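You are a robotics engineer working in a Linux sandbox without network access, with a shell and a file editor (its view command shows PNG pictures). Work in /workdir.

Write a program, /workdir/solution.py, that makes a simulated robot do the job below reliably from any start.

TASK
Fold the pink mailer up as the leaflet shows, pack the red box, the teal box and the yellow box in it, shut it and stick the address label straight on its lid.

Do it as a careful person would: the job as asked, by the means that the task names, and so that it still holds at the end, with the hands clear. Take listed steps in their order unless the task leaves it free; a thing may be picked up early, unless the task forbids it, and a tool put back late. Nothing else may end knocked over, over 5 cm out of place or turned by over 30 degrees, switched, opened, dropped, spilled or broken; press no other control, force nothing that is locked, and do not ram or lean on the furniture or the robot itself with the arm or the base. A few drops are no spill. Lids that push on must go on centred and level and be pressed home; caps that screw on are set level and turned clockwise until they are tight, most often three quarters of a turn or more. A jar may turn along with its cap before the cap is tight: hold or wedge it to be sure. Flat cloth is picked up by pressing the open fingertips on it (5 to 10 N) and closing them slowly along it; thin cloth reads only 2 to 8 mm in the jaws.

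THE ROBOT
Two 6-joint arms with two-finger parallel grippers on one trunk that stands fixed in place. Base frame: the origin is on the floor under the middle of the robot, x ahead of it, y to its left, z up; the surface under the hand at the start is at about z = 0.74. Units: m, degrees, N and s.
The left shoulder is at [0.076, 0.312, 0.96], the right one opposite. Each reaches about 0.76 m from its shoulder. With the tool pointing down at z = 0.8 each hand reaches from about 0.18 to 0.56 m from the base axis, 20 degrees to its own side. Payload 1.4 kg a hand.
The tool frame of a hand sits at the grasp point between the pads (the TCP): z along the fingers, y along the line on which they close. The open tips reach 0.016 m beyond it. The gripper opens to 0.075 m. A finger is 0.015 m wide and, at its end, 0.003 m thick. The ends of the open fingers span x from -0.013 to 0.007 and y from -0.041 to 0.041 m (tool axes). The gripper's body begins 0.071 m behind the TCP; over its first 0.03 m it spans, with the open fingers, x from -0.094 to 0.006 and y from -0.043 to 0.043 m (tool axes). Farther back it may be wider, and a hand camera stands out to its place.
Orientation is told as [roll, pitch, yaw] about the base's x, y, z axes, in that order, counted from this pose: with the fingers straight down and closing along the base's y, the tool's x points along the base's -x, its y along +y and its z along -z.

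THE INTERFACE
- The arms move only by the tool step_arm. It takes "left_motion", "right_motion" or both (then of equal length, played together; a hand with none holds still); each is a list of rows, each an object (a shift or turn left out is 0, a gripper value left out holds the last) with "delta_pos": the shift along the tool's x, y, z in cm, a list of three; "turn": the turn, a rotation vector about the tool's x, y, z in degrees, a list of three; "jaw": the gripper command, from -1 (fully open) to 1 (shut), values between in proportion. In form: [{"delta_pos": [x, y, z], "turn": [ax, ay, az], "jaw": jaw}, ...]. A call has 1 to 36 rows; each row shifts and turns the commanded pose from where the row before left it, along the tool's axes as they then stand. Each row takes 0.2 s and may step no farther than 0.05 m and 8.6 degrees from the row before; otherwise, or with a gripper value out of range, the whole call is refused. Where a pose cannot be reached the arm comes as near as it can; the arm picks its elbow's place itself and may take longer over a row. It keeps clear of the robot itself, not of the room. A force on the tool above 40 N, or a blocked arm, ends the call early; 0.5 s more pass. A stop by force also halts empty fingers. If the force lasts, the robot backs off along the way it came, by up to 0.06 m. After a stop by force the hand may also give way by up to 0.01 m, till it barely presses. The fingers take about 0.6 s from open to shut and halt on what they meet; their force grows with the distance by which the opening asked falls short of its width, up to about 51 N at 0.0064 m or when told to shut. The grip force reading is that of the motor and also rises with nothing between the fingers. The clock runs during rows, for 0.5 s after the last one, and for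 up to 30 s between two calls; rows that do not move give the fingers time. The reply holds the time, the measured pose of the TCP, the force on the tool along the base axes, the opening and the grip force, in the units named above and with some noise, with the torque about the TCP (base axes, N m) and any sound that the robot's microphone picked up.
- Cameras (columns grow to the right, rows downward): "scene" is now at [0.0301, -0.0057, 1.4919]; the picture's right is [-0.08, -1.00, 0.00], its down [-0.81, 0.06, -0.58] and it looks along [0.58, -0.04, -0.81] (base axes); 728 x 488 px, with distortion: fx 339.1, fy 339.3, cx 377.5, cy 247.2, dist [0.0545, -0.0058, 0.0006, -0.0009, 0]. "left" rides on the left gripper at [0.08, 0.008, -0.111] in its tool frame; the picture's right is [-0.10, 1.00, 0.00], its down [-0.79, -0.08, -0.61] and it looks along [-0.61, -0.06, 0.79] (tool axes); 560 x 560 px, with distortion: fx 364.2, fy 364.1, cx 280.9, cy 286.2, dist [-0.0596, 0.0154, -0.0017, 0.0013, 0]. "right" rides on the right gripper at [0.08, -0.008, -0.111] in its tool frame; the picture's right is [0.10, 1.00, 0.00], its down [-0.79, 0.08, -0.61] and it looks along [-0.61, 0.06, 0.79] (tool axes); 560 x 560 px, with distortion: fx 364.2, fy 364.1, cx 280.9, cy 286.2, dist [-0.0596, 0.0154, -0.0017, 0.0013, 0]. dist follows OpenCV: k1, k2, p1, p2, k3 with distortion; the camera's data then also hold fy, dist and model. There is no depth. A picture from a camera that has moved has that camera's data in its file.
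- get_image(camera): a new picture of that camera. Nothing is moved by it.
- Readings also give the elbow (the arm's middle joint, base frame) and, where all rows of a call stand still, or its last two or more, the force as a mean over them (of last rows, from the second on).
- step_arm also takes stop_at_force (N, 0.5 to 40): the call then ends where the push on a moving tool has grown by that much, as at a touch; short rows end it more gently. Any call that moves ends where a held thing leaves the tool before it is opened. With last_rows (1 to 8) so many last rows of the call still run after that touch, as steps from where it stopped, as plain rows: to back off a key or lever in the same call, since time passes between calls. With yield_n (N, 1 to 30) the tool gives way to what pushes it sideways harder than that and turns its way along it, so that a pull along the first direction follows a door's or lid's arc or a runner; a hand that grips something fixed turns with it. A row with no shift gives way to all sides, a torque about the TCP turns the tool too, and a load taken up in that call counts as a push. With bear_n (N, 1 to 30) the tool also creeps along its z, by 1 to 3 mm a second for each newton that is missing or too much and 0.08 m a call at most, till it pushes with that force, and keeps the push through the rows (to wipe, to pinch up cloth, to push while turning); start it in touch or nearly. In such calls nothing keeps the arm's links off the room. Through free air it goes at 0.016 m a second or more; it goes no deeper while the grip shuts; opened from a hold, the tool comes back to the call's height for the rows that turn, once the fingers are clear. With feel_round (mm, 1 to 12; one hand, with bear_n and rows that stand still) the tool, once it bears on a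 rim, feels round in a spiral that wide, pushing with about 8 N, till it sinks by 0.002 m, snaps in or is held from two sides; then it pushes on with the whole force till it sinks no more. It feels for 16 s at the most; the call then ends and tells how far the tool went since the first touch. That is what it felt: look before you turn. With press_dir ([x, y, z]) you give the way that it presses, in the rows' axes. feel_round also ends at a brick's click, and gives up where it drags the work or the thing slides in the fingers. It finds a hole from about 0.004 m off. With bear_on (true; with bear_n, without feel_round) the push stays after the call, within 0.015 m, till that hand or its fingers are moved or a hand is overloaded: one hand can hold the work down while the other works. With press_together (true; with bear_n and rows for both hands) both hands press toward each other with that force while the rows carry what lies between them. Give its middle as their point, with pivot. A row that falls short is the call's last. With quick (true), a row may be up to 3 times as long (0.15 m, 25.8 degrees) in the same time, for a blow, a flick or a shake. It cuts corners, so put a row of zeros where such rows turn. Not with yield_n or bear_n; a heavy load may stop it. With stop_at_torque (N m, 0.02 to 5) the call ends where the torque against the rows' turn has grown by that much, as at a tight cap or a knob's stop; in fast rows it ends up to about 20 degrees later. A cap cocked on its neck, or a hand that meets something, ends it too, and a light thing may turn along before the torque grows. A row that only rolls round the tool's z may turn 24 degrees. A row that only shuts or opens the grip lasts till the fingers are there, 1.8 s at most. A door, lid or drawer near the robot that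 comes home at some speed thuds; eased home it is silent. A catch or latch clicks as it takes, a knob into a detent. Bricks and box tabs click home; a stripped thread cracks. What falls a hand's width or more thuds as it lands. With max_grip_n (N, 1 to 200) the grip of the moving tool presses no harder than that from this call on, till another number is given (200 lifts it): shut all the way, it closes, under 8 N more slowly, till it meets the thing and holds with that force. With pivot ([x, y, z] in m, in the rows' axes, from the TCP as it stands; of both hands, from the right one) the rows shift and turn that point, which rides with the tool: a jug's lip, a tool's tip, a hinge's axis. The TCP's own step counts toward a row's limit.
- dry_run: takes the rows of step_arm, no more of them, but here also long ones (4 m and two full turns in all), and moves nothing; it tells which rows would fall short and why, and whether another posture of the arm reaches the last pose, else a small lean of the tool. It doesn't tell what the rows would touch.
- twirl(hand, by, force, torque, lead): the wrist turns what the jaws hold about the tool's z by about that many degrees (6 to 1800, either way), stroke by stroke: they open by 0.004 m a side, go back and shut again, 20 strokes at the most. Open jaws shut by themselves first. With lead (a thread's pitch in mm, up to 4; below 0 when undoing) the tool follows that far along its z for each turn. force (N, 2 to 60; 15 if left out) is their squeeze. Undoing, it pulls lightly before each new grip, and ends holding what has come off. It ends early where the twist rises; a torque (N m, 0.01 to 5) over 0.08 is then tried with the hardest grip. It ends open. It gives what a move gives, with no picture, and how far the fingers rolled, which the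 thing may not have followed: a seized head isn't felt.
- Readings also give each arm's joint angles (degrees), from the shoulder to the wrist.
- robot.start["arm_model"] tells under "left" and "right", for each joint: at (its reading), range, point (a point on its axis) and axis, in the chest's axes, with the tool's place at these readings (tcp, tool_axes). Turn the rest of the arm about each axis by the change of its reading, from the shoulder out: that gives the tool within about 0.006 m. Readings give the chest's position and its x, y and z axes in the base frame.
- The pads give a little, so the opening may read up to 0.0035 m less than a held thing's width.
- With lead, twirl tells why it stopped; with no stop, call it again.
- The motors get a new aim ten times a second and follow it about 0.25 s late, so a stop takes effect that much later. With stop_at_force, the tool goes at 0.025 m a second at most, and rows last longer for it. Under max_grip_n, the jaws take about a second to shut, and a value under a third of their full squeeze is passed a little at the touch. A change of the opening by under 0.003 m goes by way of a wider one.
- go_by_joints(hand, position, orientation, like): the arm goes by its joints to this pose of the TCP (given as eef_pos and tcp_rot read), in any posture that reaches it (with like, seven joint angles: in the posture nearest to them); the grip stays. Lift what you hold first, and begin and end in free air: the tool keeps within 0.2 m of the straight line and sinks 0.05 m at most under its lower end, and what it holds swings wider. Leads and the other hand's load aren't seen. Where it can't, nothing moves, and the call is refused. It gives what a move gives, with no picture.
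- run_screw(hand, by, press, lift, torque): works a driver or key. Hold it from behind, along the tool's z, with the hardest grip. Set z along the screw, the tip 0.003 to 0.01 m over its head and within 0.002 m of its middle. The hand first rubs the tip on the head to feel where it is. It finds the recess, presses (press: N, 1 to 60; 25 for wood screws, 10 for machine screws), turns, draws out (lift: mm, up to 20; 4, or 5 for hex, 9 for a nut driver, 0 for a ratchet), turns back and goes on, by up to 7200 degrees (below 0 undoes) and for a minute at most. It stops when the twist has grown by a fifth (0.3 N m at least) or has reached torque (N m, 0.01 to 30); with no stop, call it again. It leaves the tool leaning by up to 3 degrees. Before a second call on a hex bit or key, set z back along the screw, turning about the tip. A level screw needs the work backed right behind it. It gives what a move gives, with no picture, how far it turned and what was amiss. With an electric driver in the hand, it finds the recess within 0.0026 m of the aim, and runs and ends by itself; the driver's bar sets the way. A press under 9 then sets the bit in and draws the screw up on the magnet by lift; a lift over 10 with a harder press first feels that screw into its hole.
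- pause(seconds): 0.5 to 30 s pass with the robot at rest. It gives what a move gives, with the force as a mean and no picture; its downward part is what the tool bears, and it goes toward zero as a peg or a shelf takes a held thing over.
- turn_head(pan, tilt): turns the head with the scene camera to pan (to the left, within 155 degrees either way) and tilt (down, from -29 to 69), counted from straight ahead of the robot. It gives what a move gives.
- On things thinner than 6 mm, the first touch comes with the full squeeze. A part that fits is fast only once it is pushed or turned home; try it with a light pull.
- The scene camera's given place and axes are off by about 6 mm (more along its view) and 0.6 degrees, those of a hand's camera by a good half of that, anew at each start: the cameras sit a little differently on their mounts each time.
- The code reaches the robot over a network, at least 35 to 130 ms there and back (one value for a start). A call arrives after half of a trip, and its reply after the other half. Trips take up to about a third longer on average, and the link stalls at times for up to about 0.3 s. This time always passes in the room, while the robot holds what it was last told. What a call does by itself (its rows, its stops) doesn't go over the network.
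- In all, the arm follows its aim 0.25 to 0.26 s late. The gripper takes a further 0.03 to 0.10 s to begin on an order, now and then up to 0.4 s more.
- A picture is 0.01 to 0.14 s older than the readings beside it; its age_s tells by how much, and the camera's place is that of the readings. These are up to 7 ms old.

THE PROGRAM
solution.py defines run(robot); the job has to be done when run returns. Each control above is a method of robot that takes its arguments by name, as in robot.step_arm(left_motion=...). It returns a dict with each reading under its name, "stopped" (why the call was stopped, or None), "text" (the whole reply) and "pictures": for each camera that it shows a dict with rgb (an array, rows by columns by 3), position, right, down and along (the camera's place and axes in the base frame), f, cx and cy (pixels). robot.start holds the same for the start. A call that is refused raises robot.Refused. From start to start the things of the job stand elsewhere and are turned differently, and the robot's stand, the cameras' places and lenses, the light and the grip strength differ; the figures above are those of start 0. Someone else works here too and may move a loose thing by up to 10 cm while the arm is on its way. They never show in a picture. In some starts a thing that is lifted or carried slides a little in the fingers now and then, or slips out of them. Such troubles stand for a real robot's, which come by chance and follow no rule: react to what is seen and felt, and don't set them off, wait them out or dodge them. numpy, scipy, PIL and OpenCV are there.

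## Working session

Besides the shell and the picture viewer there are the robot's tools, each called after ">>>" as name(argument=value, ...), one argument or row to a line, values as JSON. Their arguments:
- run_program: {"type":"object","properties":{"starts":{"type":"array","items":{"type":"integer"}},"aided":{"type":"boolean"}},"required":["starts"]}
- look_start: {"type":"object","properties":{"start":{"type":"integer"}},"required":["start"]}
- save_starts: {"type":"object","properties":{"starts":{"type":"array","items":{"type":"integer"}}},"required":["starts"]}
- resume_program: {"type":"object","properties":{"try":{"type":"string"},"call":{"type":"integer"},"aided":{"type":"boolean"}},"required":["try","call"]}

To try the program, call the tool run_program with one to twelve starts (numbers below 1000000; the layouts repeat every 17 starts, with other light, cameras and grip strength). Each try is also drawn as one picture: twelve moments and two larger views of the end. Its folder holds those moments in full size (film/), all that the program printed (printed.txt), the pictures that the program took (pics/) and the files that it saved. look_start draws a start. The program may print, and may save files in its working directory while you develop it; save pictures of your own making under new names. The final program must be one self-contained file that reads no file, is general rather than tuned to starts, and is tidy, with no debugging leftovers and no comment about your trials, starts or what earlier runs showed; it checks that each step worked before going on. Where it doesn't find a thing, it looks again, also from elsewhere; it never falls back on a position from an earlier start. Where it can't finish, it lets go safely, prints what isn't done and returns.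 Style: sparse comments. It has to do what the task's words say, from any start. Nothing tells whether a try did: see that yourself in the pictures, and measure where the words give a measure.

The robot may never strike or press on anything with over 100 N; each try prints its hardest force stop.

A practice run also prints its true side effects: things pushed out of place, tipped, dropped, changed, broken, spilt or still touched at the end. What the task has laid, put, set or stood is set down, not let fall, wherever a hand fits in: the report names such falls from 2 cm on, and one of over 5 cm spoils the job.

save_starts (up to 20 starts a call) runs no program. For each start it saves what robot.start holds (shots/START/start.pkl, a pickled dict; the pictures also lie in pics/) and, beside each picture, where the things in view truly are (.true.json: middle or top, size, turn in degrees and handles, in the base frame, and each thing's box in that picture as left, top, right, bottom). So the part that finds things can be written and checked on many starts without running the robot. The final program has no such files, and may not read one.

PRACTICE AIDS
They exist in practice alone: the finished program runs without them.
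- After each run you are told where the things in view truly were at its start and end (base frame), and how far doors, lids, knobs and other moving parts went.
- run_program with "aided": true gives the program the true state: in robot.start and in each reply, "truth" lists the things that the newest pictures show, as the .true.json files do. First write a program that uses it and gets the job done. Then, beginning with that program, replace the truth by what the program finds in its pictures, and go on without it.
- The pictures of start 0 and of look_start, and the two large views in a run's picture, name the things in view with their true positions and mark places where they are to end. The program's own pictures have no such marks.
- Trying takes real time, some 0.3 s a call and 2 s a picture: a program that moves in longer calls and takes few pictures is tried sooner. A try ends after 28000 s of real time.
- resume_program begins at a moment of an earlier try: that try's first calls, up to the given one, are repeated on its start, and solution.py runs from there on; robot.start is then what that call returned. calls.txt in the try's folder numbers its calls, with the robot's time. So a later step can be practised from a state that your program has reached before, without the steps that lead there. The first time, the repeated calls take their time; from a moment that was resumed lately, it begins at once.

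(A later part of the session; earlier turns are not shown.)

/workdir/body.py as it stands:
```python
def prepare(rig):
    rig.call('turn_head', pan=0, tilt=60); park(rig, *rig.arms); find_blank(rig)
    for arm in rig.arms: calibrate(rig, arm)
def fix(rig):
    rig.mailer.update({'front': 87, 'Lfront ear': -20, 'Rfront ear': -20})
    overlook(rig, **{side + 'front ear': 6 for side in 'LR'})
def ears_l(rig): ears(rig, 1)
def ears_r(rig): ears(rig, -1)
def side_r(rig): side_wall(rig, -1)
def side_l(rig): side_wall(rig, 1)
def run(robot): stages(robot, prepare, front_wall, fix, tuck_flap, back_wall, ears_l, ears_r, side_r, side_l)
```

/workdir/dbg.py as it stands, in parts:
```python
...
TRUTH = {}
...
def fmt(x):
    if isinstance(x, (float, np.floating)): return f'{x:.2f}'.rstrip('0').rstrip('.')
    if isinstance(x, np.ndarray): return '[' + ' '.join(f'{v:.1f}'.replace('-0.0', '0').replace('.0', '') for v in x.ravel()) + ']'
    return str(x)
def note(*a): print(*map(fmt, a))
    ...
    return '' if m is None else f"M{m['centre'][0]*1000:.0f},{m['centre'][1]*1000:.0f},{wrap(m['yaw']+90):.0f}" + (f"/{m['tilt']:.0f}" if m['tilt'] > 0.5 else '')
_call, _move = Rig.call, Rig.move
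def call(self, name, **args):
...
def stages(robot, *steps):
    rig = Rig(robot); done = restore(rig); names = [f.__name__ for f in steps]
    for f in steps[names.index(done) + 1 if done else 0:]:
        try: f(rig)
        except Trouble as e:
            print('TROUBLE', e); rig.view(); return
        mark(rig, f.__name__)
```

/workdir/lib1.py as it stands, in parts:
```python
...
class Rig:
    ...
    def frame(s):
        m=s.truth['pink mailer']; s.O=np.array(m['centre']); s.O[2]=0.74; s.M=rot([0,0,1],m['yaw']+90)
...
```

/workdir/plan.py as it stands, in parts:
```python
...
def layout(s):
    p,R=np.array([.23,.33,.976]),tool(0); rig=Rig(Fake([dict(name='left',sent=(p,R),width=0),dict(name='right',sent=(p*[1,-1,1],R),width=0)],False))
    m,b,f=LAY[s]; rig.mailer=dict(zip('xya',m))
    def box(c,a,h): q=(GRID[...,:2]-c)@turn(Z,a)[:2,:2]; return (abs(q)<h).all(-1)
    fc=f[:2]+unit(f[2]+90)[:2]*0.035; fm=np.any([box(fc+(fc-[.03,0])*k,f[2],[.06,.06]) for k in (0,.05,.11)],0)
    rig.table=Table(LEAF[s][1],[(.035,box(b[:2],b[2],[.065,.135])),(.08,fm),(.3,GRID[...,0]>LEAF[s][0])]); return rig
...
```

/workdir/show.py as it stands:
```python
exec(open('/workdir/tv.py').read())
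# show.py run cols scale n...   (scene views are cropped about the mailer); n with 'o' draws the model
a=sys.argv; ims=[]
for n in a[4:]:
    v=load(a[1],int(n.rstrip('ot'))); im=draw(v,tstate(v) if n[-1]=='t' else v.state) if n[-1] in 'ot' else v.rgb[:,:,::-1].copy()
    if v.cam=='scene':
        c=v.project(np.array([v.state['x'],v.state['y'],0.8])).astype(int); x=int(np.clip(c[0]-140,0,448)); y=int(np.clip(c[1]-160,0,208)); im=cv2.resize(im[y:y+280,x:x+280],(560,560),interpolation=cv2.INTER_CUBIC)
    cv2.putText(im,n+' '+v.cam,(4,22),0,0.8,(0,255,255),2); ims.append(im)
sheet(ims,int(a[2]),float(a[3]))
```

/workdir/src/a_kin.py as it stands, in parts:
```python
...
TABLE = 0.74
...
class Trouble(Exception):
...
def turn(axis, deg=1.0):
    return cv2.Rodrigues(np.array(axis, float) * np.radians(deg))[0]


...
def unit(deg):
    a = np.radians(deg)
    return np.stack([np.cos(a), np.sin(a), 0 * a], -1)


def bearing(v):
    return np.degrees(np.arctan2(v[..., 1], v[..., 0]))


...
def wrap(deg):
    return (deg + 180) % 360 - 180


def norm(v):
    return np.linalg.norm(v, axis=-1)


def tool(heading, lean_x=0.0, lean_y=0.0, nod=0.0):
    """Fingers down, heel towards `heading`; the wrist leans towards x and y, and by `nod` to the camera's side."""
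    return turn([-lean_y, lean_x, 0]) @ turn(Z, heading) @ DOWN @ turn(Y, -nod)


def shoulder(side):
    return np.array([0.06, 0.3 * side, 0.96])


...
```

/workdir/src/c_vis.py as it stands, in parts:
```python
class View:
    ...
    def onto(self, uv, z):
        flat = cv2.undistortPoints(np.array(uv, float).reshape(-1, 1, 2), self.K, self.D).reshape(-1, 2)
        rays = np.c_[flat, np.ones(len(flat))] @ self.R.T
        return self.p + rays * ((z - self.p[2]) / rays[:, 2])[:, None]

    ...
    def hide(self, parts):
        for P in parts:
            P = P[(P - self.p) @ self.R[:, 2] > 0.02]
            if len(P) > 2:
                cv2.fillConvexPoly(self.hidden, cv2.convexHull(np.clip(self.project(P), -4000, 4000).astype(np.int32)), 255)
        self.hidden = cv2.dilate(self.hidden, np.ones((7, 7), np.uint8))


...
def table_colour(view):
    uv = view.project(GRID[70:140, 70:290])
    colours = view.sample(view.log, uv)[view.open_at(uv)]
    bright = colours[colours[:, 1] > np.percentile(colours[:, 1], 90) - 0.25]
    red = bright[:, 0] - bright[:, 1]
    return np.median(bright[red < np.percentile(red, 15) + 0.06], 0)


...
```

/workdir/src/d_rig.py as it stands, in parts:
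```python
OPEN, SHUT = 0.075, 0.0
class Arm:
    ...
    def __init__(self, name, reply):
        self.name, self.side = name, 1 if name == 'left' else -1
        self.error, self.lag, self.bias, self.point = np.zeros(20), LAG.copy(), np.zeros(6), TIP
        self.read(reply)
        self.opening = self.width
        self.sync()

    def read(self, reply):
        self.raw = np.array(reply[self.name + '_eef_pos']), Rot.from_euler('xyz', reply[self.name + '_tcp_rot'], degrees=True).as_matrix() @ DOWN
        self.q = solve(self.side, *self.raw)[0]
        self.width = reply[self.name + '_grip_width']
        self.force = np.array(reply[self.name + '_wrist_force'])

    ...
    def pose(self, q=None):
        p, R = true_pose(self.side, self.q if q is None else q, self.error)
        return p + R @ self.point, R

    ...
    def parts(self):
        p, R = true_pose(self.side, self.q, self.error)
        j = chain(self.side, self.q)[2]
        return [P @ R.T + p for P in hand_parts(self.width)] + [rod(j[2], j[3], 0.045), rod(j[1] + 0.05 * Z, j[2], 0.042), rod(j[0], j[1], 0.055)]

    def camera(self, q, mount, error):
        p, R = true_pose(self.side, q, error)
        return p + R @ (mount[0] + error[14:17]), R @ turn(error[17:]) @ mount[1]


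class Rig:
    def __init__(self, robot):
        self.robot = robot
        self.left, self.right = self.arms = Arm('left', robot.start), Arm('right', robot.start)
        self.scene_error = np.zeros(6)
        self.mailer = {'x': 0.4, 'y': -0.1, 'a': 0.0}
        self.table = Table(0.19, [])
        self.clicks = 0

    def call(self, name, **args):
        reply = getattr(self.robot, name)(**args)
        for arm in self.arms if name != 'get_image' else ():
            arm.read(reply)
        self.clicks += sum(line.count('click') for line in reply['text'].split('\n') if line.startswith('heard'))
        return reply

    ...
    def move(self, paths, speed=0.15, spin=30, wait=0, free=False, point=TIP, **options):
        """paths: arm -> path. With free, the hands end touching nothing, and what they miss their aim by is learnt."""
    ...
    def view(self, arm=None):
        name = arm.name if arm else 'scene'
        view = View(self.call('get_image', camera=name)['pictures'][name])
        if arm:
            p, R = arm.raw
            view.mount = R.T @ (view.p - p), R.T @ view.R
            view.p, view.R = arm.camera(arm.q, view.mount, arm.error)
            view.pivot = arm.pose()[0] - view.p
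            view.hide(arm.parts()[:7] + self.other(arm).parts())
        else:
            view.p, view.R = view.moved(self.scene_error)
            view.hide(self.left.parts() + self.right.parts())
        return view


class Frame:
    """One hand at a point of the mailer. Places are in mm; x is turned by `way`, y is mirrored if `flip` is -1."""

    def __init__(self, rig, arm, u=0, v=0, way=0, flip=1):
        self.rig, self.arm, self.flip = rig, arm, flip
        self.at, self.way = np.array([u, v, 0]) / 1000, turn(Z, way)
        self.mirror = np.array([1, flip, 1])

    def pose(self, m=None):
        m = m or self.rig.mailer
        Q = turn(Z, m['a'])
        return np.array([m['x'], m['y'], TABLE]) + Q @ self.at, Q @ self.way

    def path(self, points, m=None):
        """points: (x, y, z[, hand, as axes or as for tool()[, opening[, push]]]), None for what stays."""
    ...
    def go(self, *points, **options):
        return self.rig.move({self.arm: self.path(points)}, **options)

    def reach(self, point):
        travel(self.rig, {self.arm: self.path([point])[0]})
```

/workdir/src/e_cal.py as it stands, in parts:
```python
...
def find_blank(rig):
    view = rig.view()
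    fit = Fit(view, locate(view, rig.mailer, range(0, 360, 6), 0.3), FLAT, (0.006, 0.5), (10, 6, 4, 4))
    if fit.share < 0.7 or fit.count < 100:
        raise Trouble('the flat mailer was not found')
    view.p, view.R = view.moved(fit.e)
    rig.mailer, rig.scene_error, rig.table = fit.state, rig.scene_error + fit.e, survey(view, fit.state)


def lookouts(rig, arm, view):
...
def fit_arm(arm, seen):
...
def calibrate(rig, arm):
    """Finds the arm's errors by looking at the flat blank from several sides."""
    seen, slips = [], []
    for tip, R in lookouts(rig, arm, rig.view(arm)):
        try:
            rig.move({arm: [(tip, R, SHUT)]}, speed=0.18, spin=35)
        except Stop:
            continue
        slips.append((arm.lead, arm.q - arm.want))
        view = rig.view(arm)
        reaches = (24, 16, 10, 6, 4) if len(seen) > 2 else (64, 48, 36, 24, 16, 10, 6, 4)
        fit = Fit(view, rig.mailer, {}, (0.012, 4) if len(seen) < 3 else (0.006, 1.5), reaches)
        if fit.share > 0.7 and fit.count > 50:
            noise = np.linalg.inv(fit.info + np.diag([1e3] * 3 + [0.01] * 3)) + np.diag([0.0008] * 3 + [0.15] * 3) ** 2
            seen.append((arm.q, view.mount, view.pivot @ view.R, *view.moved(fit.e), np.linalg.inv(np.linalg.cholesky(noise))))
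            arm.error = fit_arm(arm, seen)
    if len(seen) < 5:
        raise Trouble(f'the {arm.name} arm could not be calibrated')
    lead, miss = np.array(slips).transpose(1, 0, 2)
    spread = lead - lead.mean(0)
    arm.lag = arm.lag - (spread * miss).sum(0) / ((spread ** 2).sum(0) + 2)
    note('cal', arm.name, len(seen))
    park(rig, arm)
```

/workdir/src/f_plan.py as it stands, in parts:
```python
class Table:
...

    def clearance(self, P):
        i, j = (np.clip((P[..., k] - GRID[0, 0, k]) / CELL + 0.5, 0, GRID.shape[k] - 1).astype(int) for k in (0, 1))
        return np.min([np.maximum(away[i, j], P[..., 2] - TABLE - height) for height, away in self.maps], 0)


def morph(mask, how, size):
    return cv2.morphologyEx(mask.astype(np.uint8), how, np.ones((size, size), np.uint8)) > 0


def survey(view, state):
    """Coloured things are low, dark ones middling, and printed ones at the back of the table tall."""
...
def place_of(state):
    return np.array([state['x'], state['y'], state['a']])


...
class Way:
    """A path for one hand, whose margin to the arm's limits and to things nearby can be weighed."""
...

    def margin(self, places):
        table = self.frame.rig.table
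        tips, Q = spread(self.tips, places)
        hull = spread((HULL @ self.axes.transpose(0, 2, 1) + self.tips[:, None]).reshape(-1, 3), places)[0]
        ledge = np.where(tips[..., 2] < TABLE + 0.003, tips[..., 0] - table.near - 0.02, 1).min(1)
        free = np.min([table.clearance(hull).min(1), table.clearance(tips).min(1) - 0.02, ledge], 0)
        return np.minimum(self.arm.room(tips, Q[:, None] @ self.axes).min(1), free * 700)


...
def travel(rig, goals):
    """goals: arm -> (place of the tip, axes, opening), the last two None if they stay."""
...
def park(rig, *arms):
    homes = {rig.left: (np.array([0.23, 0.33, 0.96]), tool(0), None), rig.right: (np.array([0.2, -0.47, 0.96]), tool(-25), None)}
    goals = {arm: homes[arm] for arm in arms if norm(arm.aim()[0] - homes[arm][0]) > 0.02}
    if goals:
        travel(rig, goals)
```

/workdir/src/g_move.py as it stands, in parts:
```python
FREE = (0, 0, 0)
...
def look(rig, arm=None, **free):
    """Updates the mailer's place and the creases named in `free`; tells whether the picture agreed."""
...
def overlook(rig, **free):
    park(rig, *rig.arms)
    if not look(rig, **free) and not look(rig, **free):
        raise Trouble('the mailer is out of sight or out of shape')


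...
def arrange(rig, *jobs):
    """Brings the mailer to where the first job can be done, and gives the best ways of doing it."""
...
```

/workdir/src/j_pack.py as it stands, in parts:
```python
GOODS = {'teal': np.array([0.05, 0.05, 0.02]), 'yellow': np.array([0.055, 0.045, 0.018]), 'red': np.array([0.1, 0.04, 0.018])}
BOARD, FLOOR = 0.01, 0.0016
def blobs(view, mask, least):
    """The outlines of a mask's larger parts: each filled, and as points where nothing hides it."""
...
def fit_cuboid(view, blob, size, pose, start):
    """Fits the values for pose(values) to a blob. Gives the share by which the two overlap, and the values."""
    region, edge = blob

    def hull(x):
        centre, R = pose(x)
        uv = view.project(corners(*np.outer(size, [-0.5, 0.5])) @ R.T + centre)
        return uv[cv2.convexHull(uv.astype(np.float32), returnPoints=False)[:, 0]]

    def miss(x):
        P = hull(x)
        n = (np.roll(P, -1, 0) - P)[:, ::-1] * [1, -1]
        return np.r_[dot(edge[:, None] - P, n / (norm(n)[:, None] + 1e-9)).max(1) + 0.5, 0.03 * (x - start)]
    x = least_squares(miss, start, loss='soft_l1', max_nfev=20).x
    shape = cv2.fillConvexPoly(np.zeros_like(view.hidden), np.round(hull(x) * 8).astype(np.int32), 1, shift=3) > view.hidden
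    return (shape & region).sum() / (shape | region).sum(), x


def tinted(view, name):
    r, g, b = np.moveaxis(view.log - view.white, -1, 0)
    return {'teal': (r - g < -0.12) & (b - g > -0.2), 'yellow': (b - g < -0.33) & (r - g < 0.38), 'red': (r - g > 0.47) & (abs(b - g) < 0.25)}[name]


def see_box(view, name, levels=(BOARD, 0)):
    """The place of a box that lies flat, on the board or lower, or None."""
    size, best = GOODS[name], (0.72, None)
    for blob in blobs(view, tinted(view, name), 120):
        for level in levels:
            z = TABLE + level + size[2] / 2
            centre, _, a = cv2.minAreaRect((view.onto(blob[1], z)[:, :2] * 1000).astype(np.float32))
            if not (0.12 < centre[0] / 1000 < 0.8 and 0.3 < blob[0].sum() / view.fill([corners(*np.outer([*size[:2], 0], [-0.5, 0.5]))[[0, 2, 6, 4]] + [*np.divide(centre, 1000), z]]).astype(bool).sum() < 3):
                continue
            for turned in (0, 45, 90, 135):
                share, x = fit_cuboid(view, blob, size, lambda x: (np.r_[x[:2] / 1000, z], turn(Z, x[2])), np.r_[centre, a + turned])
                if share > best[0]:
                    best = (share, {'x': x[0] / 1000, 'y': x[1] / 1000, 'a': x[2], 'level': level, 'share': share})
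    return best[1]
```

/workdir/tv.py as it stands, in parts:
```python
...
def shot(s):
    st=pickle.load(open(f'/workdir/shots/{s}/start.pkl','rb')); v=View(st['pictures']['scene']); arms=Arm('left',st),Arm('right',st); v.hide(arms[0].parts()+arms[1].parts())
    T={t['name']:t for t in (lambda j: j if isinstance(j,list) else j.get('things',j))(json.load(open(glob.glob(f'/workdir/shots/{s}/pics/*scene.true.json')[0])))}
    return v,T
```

View /workdir/tmp/a.png

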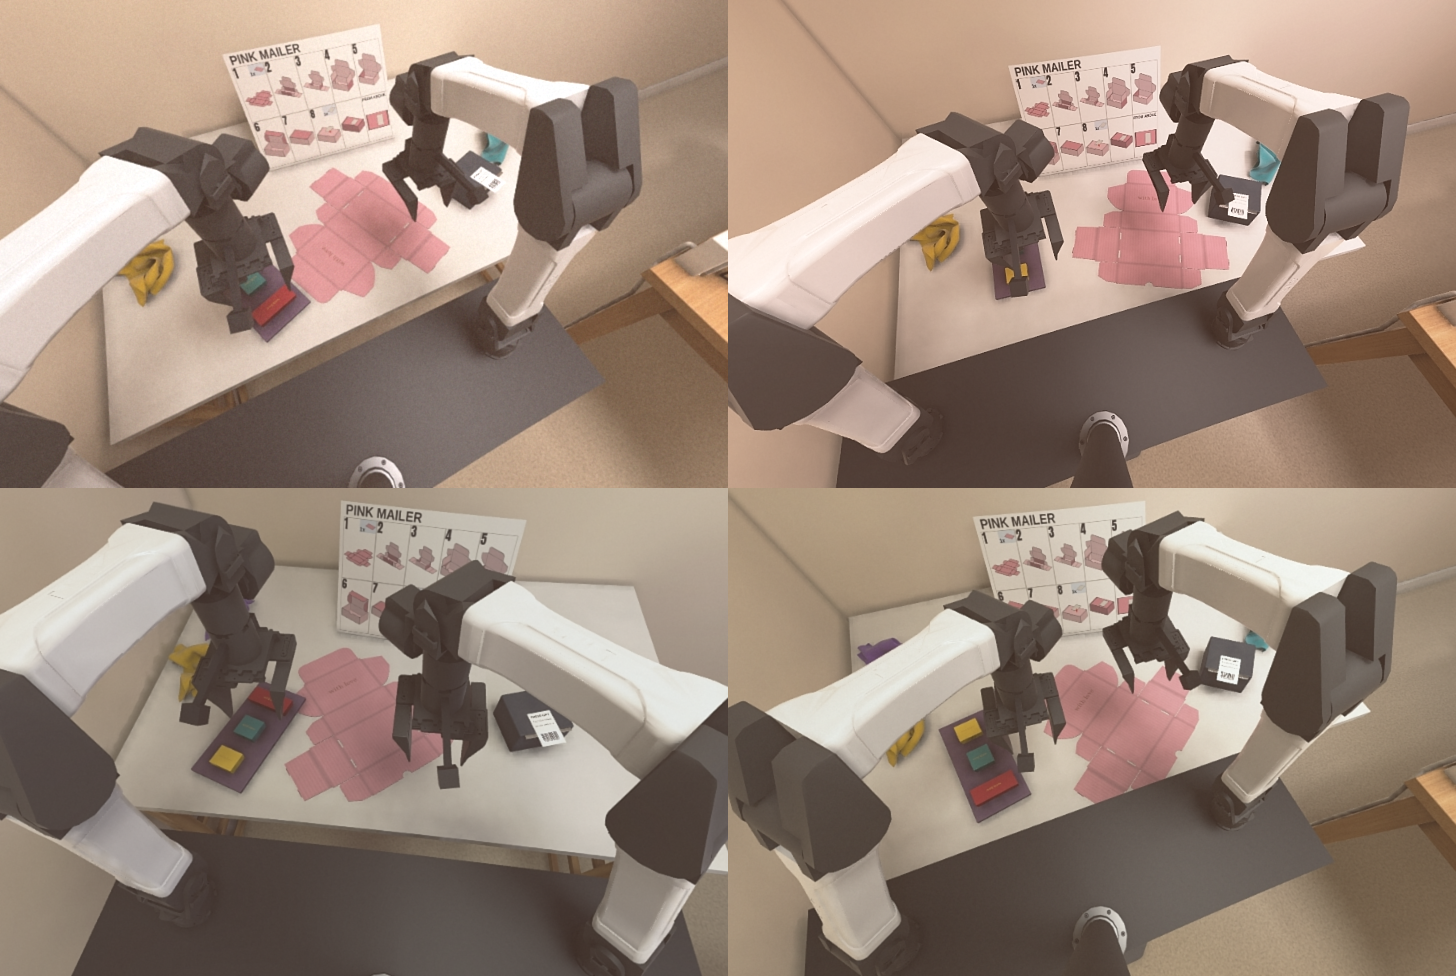

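```bash
cd /workdir && python3 - <<'P'
s=open('src/j_pack.py').read()
a=s.index("    x = least_squares(miss, start"); 
s=s[:a]+'''    x = least_squares(miss, start, loss='soft_l1', max_nfev=20).x
    shape = cv2.fillConvexPoly(np.zeros_like(view.hidden), np.round(hull(x) * 8).astype(np.int32), 1, shift=3) > 0
    seen = shape & (view.hidden == 0)
    return (seen & region).sum() / (seen | region).sum(), seen.sum() / cv2.contourArea(hull(x).astype(np.float32)), x


def tinted(view, name):
    r, g, b = np.moveaxis(view.log - view.white, -1, 0)
    return {'teal': (r - g < -0.1) & (b - g > -0.2), 'yellow': (b - g < -0.3) & (r - g < 0.38), 'red': (r - g > 0.45) & (abs(b - g) < 0.25),
            'board': (r - g > 0.04) & (r - g < 0.3) & (b - g > 0.45 * (r - g) + 0.01)}[name]


def see_box(view, name):
    """The place of a box that lies flat, or None. Cloths have the same colours, so off the board the fit must be better."""
    size, best, board = GOODS[name], (0.7, None), tinted(view, 'board')
    for blob in blobs(view, tinted(view, name), 120):
        ring = morph(blob[0], cv2.MORPH_DILATE, 13) & ~morph(blob[0], cv2.MORPH_DILATE, 5) & (view.hidden == 0)
        level = BOARD if board[ring].sum() > 0.3 * ring.sum() else 0
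        z = TABLE + level + size[2] / 2
        centre, sides, a = cv2.minAreaRect((view.onto(blob[1], z)[:, :2] * 1000).astype(np.float32))
        if not (120 < centre[0] < 800 and 0.4 < np.prod(sides) / np.prod(size[:2] * 1000) < 3):
            continue
        for turned in (0, 45, 90, 135):
            share, seen, x = fit_cuboid(view, blob, size, lambda x: (np.r_[x[:2] / 1000, z], turn(Z, x[2])), np.r_[centre, a + turned])
            if seen > (0.5 if level else 0.9) and share + 5 * level > best[0]:
                best = (share + 5 * level, {'x': x[0] / 1000, 'y': x[1] / 1000, 'a': x[2], 'level': level})
    return best[1]


def vantages(rig, arm):
    """Pictures of the table: from the head, with the head turned, then from above with a hand."""
    park(rig, *rig.arms)
    yield rig.view()
    rig.call('turn_head', pan=25 * arm.side, tilt=60)
    view = rig.view()
    rig.call('turn_head', pan=0, tilt=60)
    yield view
    for x, y in ((0.3, 0.27), (0.42, 0.27), (0.36, 0.05)):
        travel(rig, {arm: (np.array([x, arm.side * 0.1 + y * arm.side - 0.1, 0.97]), tool(0, nod=15), OPEN)})
        yield rig.view(arm)


def find(rig, arm, see, what):
    for view in vantages(rig, arm):
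        found = see(view)
        if found:
            return found
    raise Trouble(f'the {what} was not found')


# for each box: the place of its middle in the mailer, and the hands that may put it there
SLOTS = {'teal': ((27, -31), [(0, 0, 0, 40)]), 'yellow': ((27, 35), [(0, 0, 0, 40)]),
         'red': ((-25, 0), [(heading, 4, 0, nod) for heading in (90, -90) for nod in (0, 15, 30)])}


def bite(hand, z=0):
    """From a box's foot to the fingertips."""
    return unit(hand[0]) * hand[3] / 8 + Z * (z + 9 - hand[3] / 20)


def slot_ways(rig, name):
    (u, v), hands = SLOTS[name]
    return [Way(Frame(rig, rig.left, u, v), [(*bite(hand, 85), hand), tuple(bite(hand))]) for hand in hands]


def pack_job(rig, name):
    return [slot_ways(rig, name)]


def grips(rig, name, box):
    """Margin, frame at the box, width and way into the mailer for each possible grip, the best first."""
    out, arm, here = [], rig.left, place_of(rig.mailer)[None]
    for way, turned in product(slot_ways(rig, name), (0, 90, 180, 270)):
        hand = way.points[0][3]
        width = GOODS[name][(hand[0] + turned) % 180 == 0 and 1]
        m = Frame(rig, arm, way=turned, thing=box)
        pick = Way(m, [(*bite(hand, box['level'] * 1000 + z), (hand[0], 0, 0, hand[3])) for z in (60, 0)])
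        if width < 0.06:
            out.append((min(pick.margin(place_of(box)[None], 1)[0], way.margin(here)[0]), pick, width, way))
    return sorted(out, key=lambda g: -min(g[0], 10) - g[0] / 100 + g[3].points[0][3][3] / 30 - abs(g[2] - 0.055) * -100)


def fetch(rig, name, box):
    """Hooks two fingertips behind a box that lies too far off, and draws it nearer."""
    arm, level = rig.left, box['level'] * 1000
    out = np.array([box['x'], box['y'], 0]) - shoulder(arm.side) * [1, 1, 0]
    quarter = round(wrap(bearing(out) - box['a']) / 90)
    m, x = Frame(rig, arm, way=90 * quarter, thing=box), GOODS[name][quarter % 2] * 500
    if norm(out) < 0.48:
        raise Trouble(f'the {name} box lies where it cannot be gripped')
    m.reach((x + 22, 0, level + 60, (0, 0, 0, 42), 0.035))
    m.go((x + 22, 0, level + 9), speed=0.06, free=True)
    m.go((x + 4 - min(130, (norm(out) - 0.46) * 1000), 0, level + 9), speed=0.06)
    m.go((*m.tip() + (15, 0, 0),), (*m.tip() + (15, 0, 70),))


def pick_up(rig, name):
    """Gives the way into the mailer, once the box is in the hand."""
    arm = rig.left
    box = find(rig, arm, lambda view: see_box(view, name), name + ' box')
    margin, pick, width, way = grips(rig, name, box)[0]
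    note('box', name, place_of(box) * [1000, 1000, 1], box['level'] * 1000, margin, width * 1000, pick.points[0][3])
    if margin < 2:
        return fetch(rig, name, box)
    m, (above, low) = pick.frame, pick.points
    m.reach((*above, min(OPEN, width + 0.024)))
    for height in (30, 0):
        seen = see_box(rig.view(arm), name)
        if seen is None or norm(place_of(seen)[:2] - place_of(box)[:2]) > 0.02 or seen['level'] != box['level']:
            return m.go(above)
        period = 90 if name == 'teal' else 180
        note('   seen', (place_of(seen) - place_of(box)) * [1000, 1000, 1])
        box.update(seen, a=box['a'] + wrap((seen['a'] - box['a']) * 360 / period) * period / 360)
        m.go((*low[:2], low[2] + height, low[3]), speed=0.06, free=height > 0, tag='down')
    m.go((*low, SHUT), wait=5, max_grip_n=25, tag='grip')
    held = abs(arm.width + 0.001 - width) < 0.004
    m.go(*[(*low, OPEN)] * (3 - 3 * held), (*low[:2], 110), speed=0.1, free=True, tag='lifted')
    return way if held and arm.width > width - 0.005 else None


def in_hand(view, arm, name, hand, width):
    """From the fingertips to the foot of the box that they hold, as seen by the hand's camera."""
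    size = GOODS[name][[0, 1, 2] if GOODS[name][1] == width else [1, 0, 2]]
    tip, R = arm.pose()
    R = R @ tool(0, nod=hand[3]).T
    usual = Z * size[2] * 500 - bite((0, *hand[1:]))
    for blob in blobs(view, tinted(view, name), 1500):
        share, _, x = fit_cuboid(view, blob, size, lambda x: (tip + R @ (usual + (x[0], 0, x[1])) / 1000, R @ turn(Y, x[2])), np.zeros(3))
        note('   in hand', share, x)
        if share > 0.8:
            return x
    return np.zeros(3)


def lay_in(rig, name, way):
    m, arm, (above, low) = way.frame, way.arm, way.points
    width = min(GOODS[name][:2], key=lambda w: abs(w - arm.width - 0.001))
    look(rig)
    rig.move({arm: m.path([(*above[:2], 115, above[3])])}, speed=0.15, free=True)
    m.go(above, free=True)
    if arm.width < width - 0.005:
        return False
    in_hand(rig.view(arm), arm, name, above[3], width)
    look(rig, arm)
    m.go((*low[:2], 35), speed=0.05, tag='in')
    m.go((*low[:2], low[2] + 1.6, None, None, (0, 0, -2)), speed=0.04, tag='laid')
    m.go((*low[:2], low[2] + 1.6, None, width + 0.005, FREE), wait=5, tag='open')
    m.go((*low[:2], 35), above, (*above[:2], 115), speed=0.08, max_grip_n=200, free=True, tag='out')
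    return True


def pack(rig, name):
    for attempt in range(5):
        arrange(rig, pack_job(rig, name), *[pack_job(rig, other) for other in GOODS])
        way = pick_up(rig, name)
        if way and lay_in(rig, name, way):
            return
    raise Trouble(f'the {name} box could not be packed')
'''
open('src/j_pack.py','w').write(s)
s=open('src/d_rig.py').read()
s=s.replace("def __init__(self, rig, arm, u=0, v=0, way=0, flip=1):\n        self.rig, self.arm, self.flip = rig, arm, flip","def __init__(self, rig, arm, u=0, v=0, way=0, flip=1, thing=None):\n        self.rig, self.arm, self.flip, self.thing = rig, arm, flip, thing")
s=s.replace("m = m or self.rig.mailer","m = m or self.thing or self.rig.mailer").replace("One hand at a point of the mailer.","One hand at a point of the mailer, or of another thing.")
s=s.replace("""            view.hide(self.left.parts() + self.right.parts())
""","""            view.hide(self.left.parts() + self.right.parts())
        view.white = self.whites.get(name)
""").replace("        self.clicks = 0\n","        self.clicks, self.whites = 0, {}\n")
open('src/d_rig.py','w').write(s)
s=open('src/e_cal.py').read()
s=s.replace("survey(view, fit.state)\n","survey(view, fit.state)\n    rig.whites['scene'] = table_colour(view)\n")
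s=s.replace("seen, slips = [], []","seen, slips, whites = [], [], []").replace("            arm.error = fit_arm(arm, seen)\n","            arm.error = fit_arm(arm, seen)\n            whites.append(table_colour(view))\n")
s=s.replace("    lead, miss = np","    rig.whites[arm.name] = np.median(whites, 0)\n    lead, miss = np")
open('src/e_cal.py','w').write(s)
s=open('src/f_plan.py').read()
s=s.replace("def clearance(self, P):","def clearance(self, P, skip=0):").replace("for height, away in self.maps], 0)","for height, away in self.maps[skip:]], 0)")
s=s.replace("def margin(self, places):","def margin(self, places, skip=0):").replace("table.clearance(hull).min(1), table.clearance(tips).min(1)","table.clearance(hull, skip).min(1), table.clearance(tips, skip).min(1)")
open('src/f_plan.py','w').write(s)
s=open('body.py').read()
a=s.index("def run"); s=s[:a]+'''def whites(rig):
    rig.whites = {'scene': table_colour(rig.view()), **{a.name: table_colour(rig.view(a)) for a in rig.arms}}
    print(rig.whites)
def teal(rig): pack(rig, 'teal'); print(goods())
def yellow(rig): pack(rig, 'yellow'); print(goods())
def red(rig): pack(rig, 'red'); overlook(rig); print(goods())
def run(robot): stages(robot, prepare, front_wall, fix, tuck_flap, back_wall, ears_l, ears_r, side_r, side_l, whites, teal, yellow, red)
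'''
open('body.py','w').write(s)
s=open('dbg.py').read()
s=s.replace("_call, _move =",'''def goods():
    m = TRUTH['pink mailer']; Q = turn(Z, m['yaw'] + 90)
    return ' '.join(f"{n[0]}{fmt(((np.array(t['centre']) - [*m['centre'][:2], TABLE]) @ Q * 1000).round())}{wrap(t['yaw'] - m['yaw']):.0f}/{t['tilt']:.0f}{'' if t['fresh'] else '?'}" for n in ('teal box', 'yellow box', 'red box', 'address label') for t in [TRUTH.get(n)] if t)
_call, _move =''')
open('dbg.py','w').write(s)
P
cat > t.py <<'P'
exec(open('plan.py').read())
for s in range(17):
    v,T=shot(s); v.white=table_colour(v); out=[]; rig=layout(s); rig.mailer=dict(x=0.39,y=-0.06,a=0,front=90,back=86,lid=-9)
    for n in GOODS:
        b=see_box(v,n); t=T.get(n+' box')
        out.append(f"{n} -" if b is None else f"{n} {(b['x']-t['centre'][0])*1000:.0f},{(b['y']-t['centre'][1])*1000:.0f} l{b['level']}")
        g=grips(rig,n,dict(x=t['centre'][0],y=t['centre'][1],a=t['yaw'],level=0.01))[0]; out[-1]+=f" m{g[0]:.0f} w{g[2]*1000:.0f} {g[3].points[0][3]} t{bearing(g[1].frame.pose()[1][:,0]):.0f}"
    print(s,' | '.join(out))
P
python3 t.py
```

```text
Traceback (most recent call last):
  File "/workdir/t.py", line 7, in <module>
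    g=grips(rig,n,dict(x=t['centre'][0],y=t['centre'][1],a=t['yaw'],level=0.01))[0]; out[-1]+=f" m{g[0]:.0f} w{g[2]*1000:.0f} {g[3].points[0][3]} t{bearing(g[1].frame.pose()[1][:,0]):.0f}"
      ~~~~~^^^^^^^^^^^^^^^^^^^^^^^^^^^^^^^^^^^^^^^^^^^^^^^^^^^^^^^^^^^^^^^^^^^^^
  File "/workdir/src/j_pack.py", line 108, in grips
    if width < 0.06:
       ^^^^^^^^^^^^
ValueError: The truth value of an empty array is ambiguous. Use `array.size > 0` to check that an array is not empty.
```

```bash
cd /workdir && sed -i "s/GOODS\[name\]\[(hand\[0\] + turned) % 180 == 0 and 1\]/GOODS[name][int((hand[0] + turned) % 180 == 0)]/; s/'teal': ((27, -31)/'teal': ((27, -32)/; s/'yellow': ((27, 35)/'yellow': ((28, 31)/" src/j_pack.py && python3 t.py
```

```text
0 teal 10,-3 l0.01 m54 w50 (0, 0, 0, 40) t1 | yellow 8,-2 l0.01 m32 w55 (0, 0, 0, 40) t1 | red 9,-4 l0.01 m-17 w40 (90, 4, 0, 0) t1
1 teal 12,2 l0.01 m35 w50 (0, 0, 0, 40) t-87 | yellow 9,1 l0.01 m34 w45 (0, 0, 0, 40) t-87 | red - m30 w40 (-90, 4, 0, 15) t3
2 teal 9,0 l0.01 m41 w50 (0, 0, 0, 40) t-11 | yellow 10,-0 l0.01 m56 w55 (0, 0, 0, 40) t-11 | red 6,-3 l0.01 m30 w40 (-90, 4, 0, 15) t169
3 teal 81,-771 l0 m39 w50 (0, 0, 0, 40) t-69 | yellow - m18 w55 (0, 0, 0, 40) t21 | red - m30 w40 (-90, 4, 0, 15) t21
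4 teal 7,9 l0.01 m41 w50 (0, 0, 0, 40) t-3 | yellow 4,8 l0.01 m56 w55 (0, 0, 0, 40) t-3 | red 3,9 l0.01 m30 w40 (-90, 4, 0, 15) t-3
5 teal 2,2 l0.01 m43 w50 (0, 0, 0, 40) t-1 | yellow 4,0 l0.01 m11 w55 (0, 0, 0, 40) t-1 | red - m25 w40 (-90, 4, 0, 15) t-1
6 teal 7,1 l0.01 m56 w50 (0, 0, 0, 40) t-2 | yellow 5,-0 l0.01 m3 w55 (0, 0, 0, 40) t-2 | red 5,1 l0.01 m30 w40 (-90, 4, 0, 15) t-2
7 teal 48,-807 l0 m49 w50 (0, 0, 0, 40) t-1 | yellow - m17 w55 (0, 0, 0, 40) t-1 | red - m20 w40 (-90, 4, 0, 15) t-1
8 teal - m56 w50 (0, 0, 0, 40) t12 | yellow - m40 w55 (0, 0, 0, 40) t12 | red - m20 w40 (-90, 4, 0, 30) t12
9 teal -0,7 l0.01 m22 w50 (0, 0, 0, 40) t70 | yellow -1,7 l0.01 m34 w55 (0, 0, 0, 40) t70 | red -1,6 l0.01 m0 w40 (-90, 4, 0, 15) t70
10 teal - m47 w50 (0, 0, 0, 40) t71 | yellow 2,-11 l0.01 m11 w55 (0, 0, 0, 40) t-19 | red - m30 w40 (-90, 4, 0, 15) t161
11 teal 7,5 l0.01 m37 w50 (0, 0, 0, 40) t5 | yellow 5,5 l0.01 m56 w55 (0, 0, 0, 40) t5 | red 4,3 l0.01 m30 w40 (-90, 4, 0, 15) t5
12 teal 5,1 l0.01 m25 w50 (0, 0, 0, 40) t-105 | yellow 3,3 l0.01 m23 w45 (0, 0, 0, 40) t-105 | red - m30 w40 (-90, 4, 0, 15) t-15
13 teal 15,8 l0 m47 w50 (0, 0, 0, 40) t-80 | yellow 15,7 l0 m41 w55 (0, 0, 0, 40) t10 | red 9,5 l0.01 m30 w40 (-90, 4, 0, 15) t10
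14 teal -3,13 l0.01 m35 w50 (0, 0, 0, 40) t-77 | yellow 1,18 l0 m12 w55 (0, 0, 0, 40) t-77 | red -0,10 l0.01 m30 w40 (-90, 4, 0, 15) t103
15 teal - m56 w50 (0, 0, 0, 40) t-14 | yellow - m56 w55 (0, 0, 0, 40) t-14 | red - m-107 w40 (90, 4, 0, 0) t166
16 teal - m53 w50 (0, 0, 0, 40) t4 | yellow - m50 w55 (0, 0, 0, 40) t4 | red - m30 w40 (-90, 4, 0, 15) t4
```

```bash
cd /workdir && python3 - <<'P'
s=open('src/j_pack.py').read()
s=s.replace("""            'board': (r - g > 0.04) & (r - g < 0.3) & (b - g > 0.45 * (r - g) + 0.01)}[name]""","""            'board': (g < np.percentile(g, 90) - 0.5) & (r - g < 0.3) & (b - g > 0.3 * (r - g) - 0.01)}[name]""")
s=s.replace("if not (120 < centre[0] < 800 and 0.4 <","if not (norm(np.divide(centre, 1000) - shoulder(1)[:2]) < 0.75 and 0.4 <")
s=s.replace("    return sorted(out, key=lambda g: -min(g[0], 10) - g[0] / 100 + g[3].points[0][3][3] / 30 - abs(g[2] - 0.055) * -100)","    return sorted(out, key=lambda g: -min(g[0], 10) - g[0] / 50 - g[2] * 200)")
open('src/j_pack.py','w').write(s)
P
python3 t.py | cut -c1-130 | sed -n '4p;8p;14,15p'; ./mk 065
```

```text
3 teal - m39 w50 (0, 0, 0, 40) t-69 | yellow - m18 w55 (0, 0, 0, 40) t21 | red - m30 w40 (-90, 4, 0, 15) t21
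7 teal - m49 w50 (0, 0, 0, 40) t-1 | yellow - m17 w55 (0, 0, 0, 40) t-1 | red - m20 w40 (-90, 4, 0, 15) t-1
13 teal 10,6 l0.01 m47 w50 (0, 0, 0, 40) t-80 | yellow 8,5 l0.01 m41 w55 (0, 0, 0, 40) t10 | red 9,5 l0.01 m30 w40 (-90, 4, 0, 15)
14 teal -3,13 l0.01 m35 w50 (0, 0, 0, 40) t-77 | yellow -3,13 l0.01 m12 w55 (0, 0, 0, 40) t-77 | red -0,10 l0.01 m30 w40 (-90, 4, 
065_start11 {'prepare': 45, 'fix': 82, 'tuck_flap': 99, 'back_wall': 138, 'ears_l': 162, 'ears_r': 178, 'side_r': 214, 'side_l': 246}
04:40:25
```

>>> resume_program(
  try="065_start11",
  call=246,
  aided=true,
)

```text
start 11: the program ran to its end; ended at 488 s after 58 calls; force stops 0; side effects: none; picture: runs/066_start11/film.png
truly, at the start (base frame, m): pink mailer middle [0.423, 0.003, 0.741], turned -123.0 degrees; red box middle [0.363, 0.278, 0.759], turned 95.0 degrees; pink mailer inside top [0.426, 0.001, 0.742], turned -123.0 degrees; teal box middle [0.447, 0.285, 0.76], turned 95.0 degrees; yellow box middle [0.532, 0.292, 0.759], turned 95.0 degrees; address label middle [0.436, -0.399, 0.815], turned -88.0 degrees; pink mailer right front ear middle [0.289, -0.045, 0.741], turned to -0.0 degrees (shut 90.0, open 0.0); pink mailer right wall top middle [0.337, -0.127, 0.741], turned to 0.0 degrees (shut 90.0, open 0.0); pink mailer right outer wall middle [0.356, -0.099, 0.741], turned to -0.0 degrees (shut 90.0, open 0.0); pink mailer right inner wall middle [0.319, -0.154, 0.741], turned to 0.0 degrees (shut 90.0, open 0.0); pink mailer front wall middle [0.351, 0.051, 0.741], turned to 0.0 degrees (shut 90.0, open 0.0); pink mailer right back ear middle [0.432, -0.139, 0.741], turned to 0.0 degrees (shut 90.0, open 0.0); pink mailer back wall middle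 [0.496, -0.045, 0.741], turned to -0.0 degrees (shut 90.0, open 0.0); pink mailer left front ear middle [0.414, 0.144, 0.741], turned to -0.0 degrees (shut 90.0, open 0.0); pink mailer right lid wing middle [0.51, -0.181, 0.741], turned to 0.0 degrees (shut 90.0, open 0.0); pink mailer left outer wall middle [0.49, 0.105, 0.741], turned to -0.0 degrees (shut 90.0, open 0.0)
truly, at the end (base frame, m): pink mailer middle [0.369, -0.165, 0.741], turned -100.0 degrees; red box middle [0.344, -0.151, 0.751], turned 73.0 degrees; pink mailer inside top [0.373, -0.166, 0.742], turned -100.0 degrees; teal box middle [0.381, -0.19, 0.752], turned 74.0 degrees; yellow box middle [0.43, -0.006, 0.749], turned 93.0 degrees; address label middle [0.436, -0.399, 0.815], turned -88.0 degrees; purple gift board middle [0.447, 0.285, 0.745], turned 95.0 degrees; pink mailer right lid wing middle [0.423, -0.281, 0.857], turned to 0.7 degrees (shut 90.0, open 0.0); pink mailer right wall top middle [0.354, -0.252, 0.803], turned to 91.7 degrees (shut 90.0, open 0.0); pink mailer right outer wall middle [0.353, -0.255, 0.772], turned to 89.5 degrees (shut 90.0, open 0.0); pink mailer right inner wall middle [0.354, -0.25, 0.772], turned to 87.6 degrees (shut 90.0, open 0.0); pink mailer right back ear middle [0.387, -0.258, 0.772], turned to 89.5 degrees (shut 90.0, open 0.0); label feeder middle [0.479, -0.398, 0.777], turned -88.0 degrees; pink mailer tuck flap middle [0.46, -0.18, 0.937], turned to -0.9 degrees (shut 90.0, open 0.0); pink mailer front wall middle [0.313, -0.155, 0.772], turned to 88.8 degrees (shut 90.0, open 0.0); pink mailer lid middle [0.441, -0.177, 0.856], turned to -9.4 degrees (shut 90.0, open 0.0)
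truly, parts that move: pink mailer right front ear turns from 90 (shut) to 0 (open) degrees: -0 at the start, -0 to 90 on the way, 89.5 at the end; pink mailer right wall top turns from 90 (shut) to 0 (open) degrees: 0 at the start, 0 to 102.9 on the way, 91.7 at the end; pink mailer right outer wall turns from 90 (shut) to 0 (open) degrees: -0 at the start, -0 to 90.4 on the way, 89.5 at the end; pink mailer right inner wall turns from 90 (shut) to 0 (open) degrees: 0 at the start, -0.1 to 99.2 on the way, 87.6 at the end; pink mailer front wall turns from 90 (shut) to 0 (open) degrees: 0 at the start, 0 to 90.2 on the way, 88.8 at the end; pink mailer right back ear turns from 90 (shut) to 0 (open) degrees: 0 at the start, 0 to 90.1 on the way, 89.5 at the end; pink mailer back wall turns from 90 (shut) to 0 (open) degrees: -0 at the start, -0 to 88.8 on the way, 85.9 at the end; pink mailer left front ear turns from 90 (shut) to 0 (open) degrees: -0 at the start, -0 to 90 on the way, 89.5 at the end
ID-8
   seen [0.9 2.5 0.2]
down     l c [146 326 17] d [-1 0 1] w 75.1 F [0 1 0] | M410,-42,2 BW86 LIW90 LWT89 LID-8
grip     l c [146 326 17] d [-1 0 0] w 54.5 F [1 0 1] | M410,-42,2 BW86 LIW90 LWT89 LID-8
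lifted   l c [145 327 106] d [0 0 0] w 54.5 F [0 0 0] | M410,-42,2 BW86 LIW90 LWT89 LID-8
   look 65 [3.3 -2.4 0.1] B86 LID-9 F-0 470 0.89
   in hand 0.96 [2.2 -1.8 1.5]
   look 67 [0 0 0] B86 LID-9 F-0 0 0
in       l c [33 31 35] d [-1 -1 -1] w 54.5 F [0 0 1] | M365,-158,-9/2 BW86 FW89 LIW90 LLW-2 LOW90 LWT89 LID-11 RIW88 RWT92
laid     l c [33 31 9] d [-5 1 -2] w 54.5 F [1 0 2] | M369,-156,-12 BW86 FW89 LIW90 LLW-2 LOW90 LWT89 LID-10 RIW88 ROW90
open     l c [33 31 9] d [-3 1 -1] w 60.5 F [-1 1 1] | M370,-162,-12 BW86 FW89 LIW90 LOW90 LWT89 LID-10 RIW88 ROW90
out      l c [34 30 112] d [0 0 0] w 60.5 F [-1 -1 0] | M370,-162,-12 BW86 FW89 LIW90 LOW90 LWT89 LID-10 RIW88 RWT92
t[9 -20 12]179/0 y[26 165 9]-165/0 r[-98 429 19]-163/0 a[114 -218 75]14/0
== yellow: call 287 t 457.6 view 67 M370,-162,-12 BW86 FW89 LIW90 LOW90 LWT89 LID-10 RIW88 RWT92
   ways (np.int64(5), np.int64(0)) 44.34
box red [362.7 278.1 -84.8] 10 26.67 40 (-90, 0, 0, 30)
   seen [-1.5 -7.7 -0.3]
down     l c [-33 306 48] d [0 0 0] w 63.5 F [-1 1 1] | M370,-162,-12 LIW90 LOW90 LWT89 RBE90 RIW88 ROW90 RWT92
   seen [0 -0.5 180.2]
down     l c [-34 307 18] d [-1 -1 1] w 63.5 F [-1 0 2] | M370,-162,-12 LIW90 LOW90 LWT89 RBE90 RIW88 ROW90 RWT92
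grip     l c [-34 307 18] d [-2 -1 -1] w 39.2 F [-1 0 1] | M370,-162,-12 LIW90 LOW90 LWT89 RBE90 RIW88 ROW90 RWT92
lifted   l c [-35 309 108] d [0 0 0] w 39.2 F [0 0 0] | M370,-162,-12 LOW90 LWT89 RBE90 RIW88 ROW90 RWT92
   look 71 [-38.5 -120.5 -14.5] B85 LID-10 F-1 472 0.86
   in hand 0.84 [-6.2 -23.7 26.1]
   look 73 [2.1 -4.8 -1.4] B86 LID-11 F-1 40 0.47
in       l c [-25 -4 35] d [1 -1 2] w 39.2 F [0 1 0] | M370,-162,-12 BW86 FW89 LIW90 LOW90 LWT89 LID-10 RBE90 RIW88 ROW90 RWT92
laid     l c [-25 -4 9] d [3 -4 21] w 39.2 F [-3 3 8] | M372,-166,-11 BW86 FW89 LIW90 LOW90 LWT89 LID-10 RBE90 RIW88 ROW90 RWT92
open     l c [-25 -4 9] d [6 -4 16] w 45.2 F [-2 1 5] | M369,-165,-10 BW86 FW89 LIW90 LOW90 LWT89 LID-9 RBE90 RIW88 ROW90 RWT92
out      l c [-23 -2 111] d [0 0 0] w 45.2 F [1 -1 0] | M369,-165,-10 BW86 FW89 LIW90 LOW90 LWT89 LID-9 RIW88 RWT92
   look 74 [-0.9 -2.3 2.7] B86 LID-10 F-1 469 0.9
t[16 -23 12]174/0 y[32 167 9]-167/0 r[-27 9 11]173/0 a[107 -219 75]12/0
== red: call 307 t 488.0 view 74 M369,-165,-10 FW89 LID-9 RBE90 RIW88 ROW90 RWT92
```

```bash
cd /workdir && cut -c1-150 runs/066_start11/printed.txt | head -34; python3 show.py 066 4 0.68 57 58 59 60o 61o 62 63 64 65o 66 67o 68 69 70 72 73o
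```

```text
resumed after side_l
{'scene': array([5.3, 5.2, 5.1], dtype=float32), 'left': array([5.3, 5.2, 5.1], dtype=float32), 'right': array([5.3, 5.2, 5.1], dtype=float32)}
== whites: call 252 t 410.2 view 55 M406,-37,2 FW89 LIW90 LOW90 LWT89
   ways (np.int64(0), np.int64(0)) 53.38
box teal [448.2 286.2 8.3] 10 42.5 50 (0, 0, 0, 40)
   seen [6.9 -0.9 -4.9]
down     l c [63 317 46] d [0 0 0] w 74.3 F [-1 0 1] | M406,-37,2 BW86 FW89 LIW90 LOW90 LWT89 LID-8
   seen [5 0.4 -2.9]
down     l c [71 318 17] d [0 -2 0] w 74.3 F [0 0 1] | M406,-37,2 BW86 FW89 LIW90 LOW90 LWT89 LID-8
grip     l c [71 318 17] d [1 -2 0] w 48.8 F [-1 0 0] | M406,-37,2 BW86 FW89 LIW90 LOW90 LWT89 LID-8
lifted   l c [71 316 111] d [0 0 0] w 48.8 F [-1 0 -2] | M406,-37,2 BW86 FW89 LIW90 LOW90 LWT89 LID-8
   look 59 [0 -0.1 0] B86 LID-9 F-1 501 0.87
   in hand 0.94 [-7.1 -7.5 3.9]
   look 61 [0.1 -2.1 0.3] B86 LID-9 F-0 78 0.96
in       l c [32 -32 35] d [0 0 2] w 48.8 F [1 -2 -1] | M406,-37,2 BW86 FW89 LBE90 LIW90 LWT89 LID-8 RIW88 ROW90 RWT92
laid     l c [32 -32 9] d [-1 1 4] w 48.8 F [0 0 3] | M410,-42,2 BW86 FW89 LBE90 LIW90 LOW90 LWT89 LID-8 RIW88 ROW90 RWT92
open     l c [32 -32 9] d [0 2 1] w 54.5 F [-1 1 1] | M410,-42,2 BW86 FW89 LBE90 LIW90 LOW90 LWT89 LID-8 RIW88 ROW90 RWT92
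out      l c [35 -29 115] d [0 0 0] w 54.5 F [0 0 -1] | M410,-42,2 BW86 FW89 LWT89 LID-8 RIW88 ROW90 RWT92
t[8 -24 12]-180/0 y[134 330 19]-177/0 r[-36 321 19]-177/0 a[14 -358 75]0/0
== teal: call 269 t 432.7 view 61 M410,-42,2 BW86 FW89 LWT89 LID-8 RIW88 ROW90 RWT92
   ways (np.int64(0), np.int64(0)) 61.56
box yellow [531 292.7 94.6] 10 5.6 55 (0, 0, 0, 40)
   seen [1.4 0.1 -0.1]
down     l c [145 324 46] d [0 0 0] w 75.1 F [0 0 1] | M410,-42,2 BW86 LIW90 LWT89 LID-8
   seen [0.9 2.5 0.2]
down     l c [146 326 17] d [-1 0 1] w 75.1 F [0 1 0] | M410,-42,2 BW86 LIW90 LWT89 LID-8
grip     l c [146 326 17] d [-1 0 0] w 54.5 F [1 0 1] | M410,-42,2 BW86 LIW90 LWT89 LID-8
lifted   l c [145 327 106] d [0 0 0] w 54.5 F [0 0 0] | M410,-42,2 BW86 LIW90 LWT89 LID-8
   look 65 [3.3 -2.4 0.1] B86 LID-9 F-0 470 0.89
   in hand 0.96 [2.2 -1.8 1.5]
   look 67 [0 0 0] B86 LID-9 F-0 0 0
in       l c [33 31 35] d [-1 -1 -1] w 54.5 F [0 0 1] | M365,-158,-9/2 BW86 FW89 LIW90 LLW-2 LOW90 LWT89 LID-11 RIW88 RWT92
laid     l c [33 31 9] d [-5 1 -2] w 54.5 F [1 0 2] | M369,-156,-12 BW86 FW89 LIW90 LLW-2 LOW90 LWT89 LID-10 RIW88 ROW90
open     l c [33 31 9] d [-3 1 -1] w 60.5 F [-1 1 1] | M370,-162,-12 BW86 FW89 LIW90 LOW90 LWT89 LID-10 RIW88 ROW90
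```

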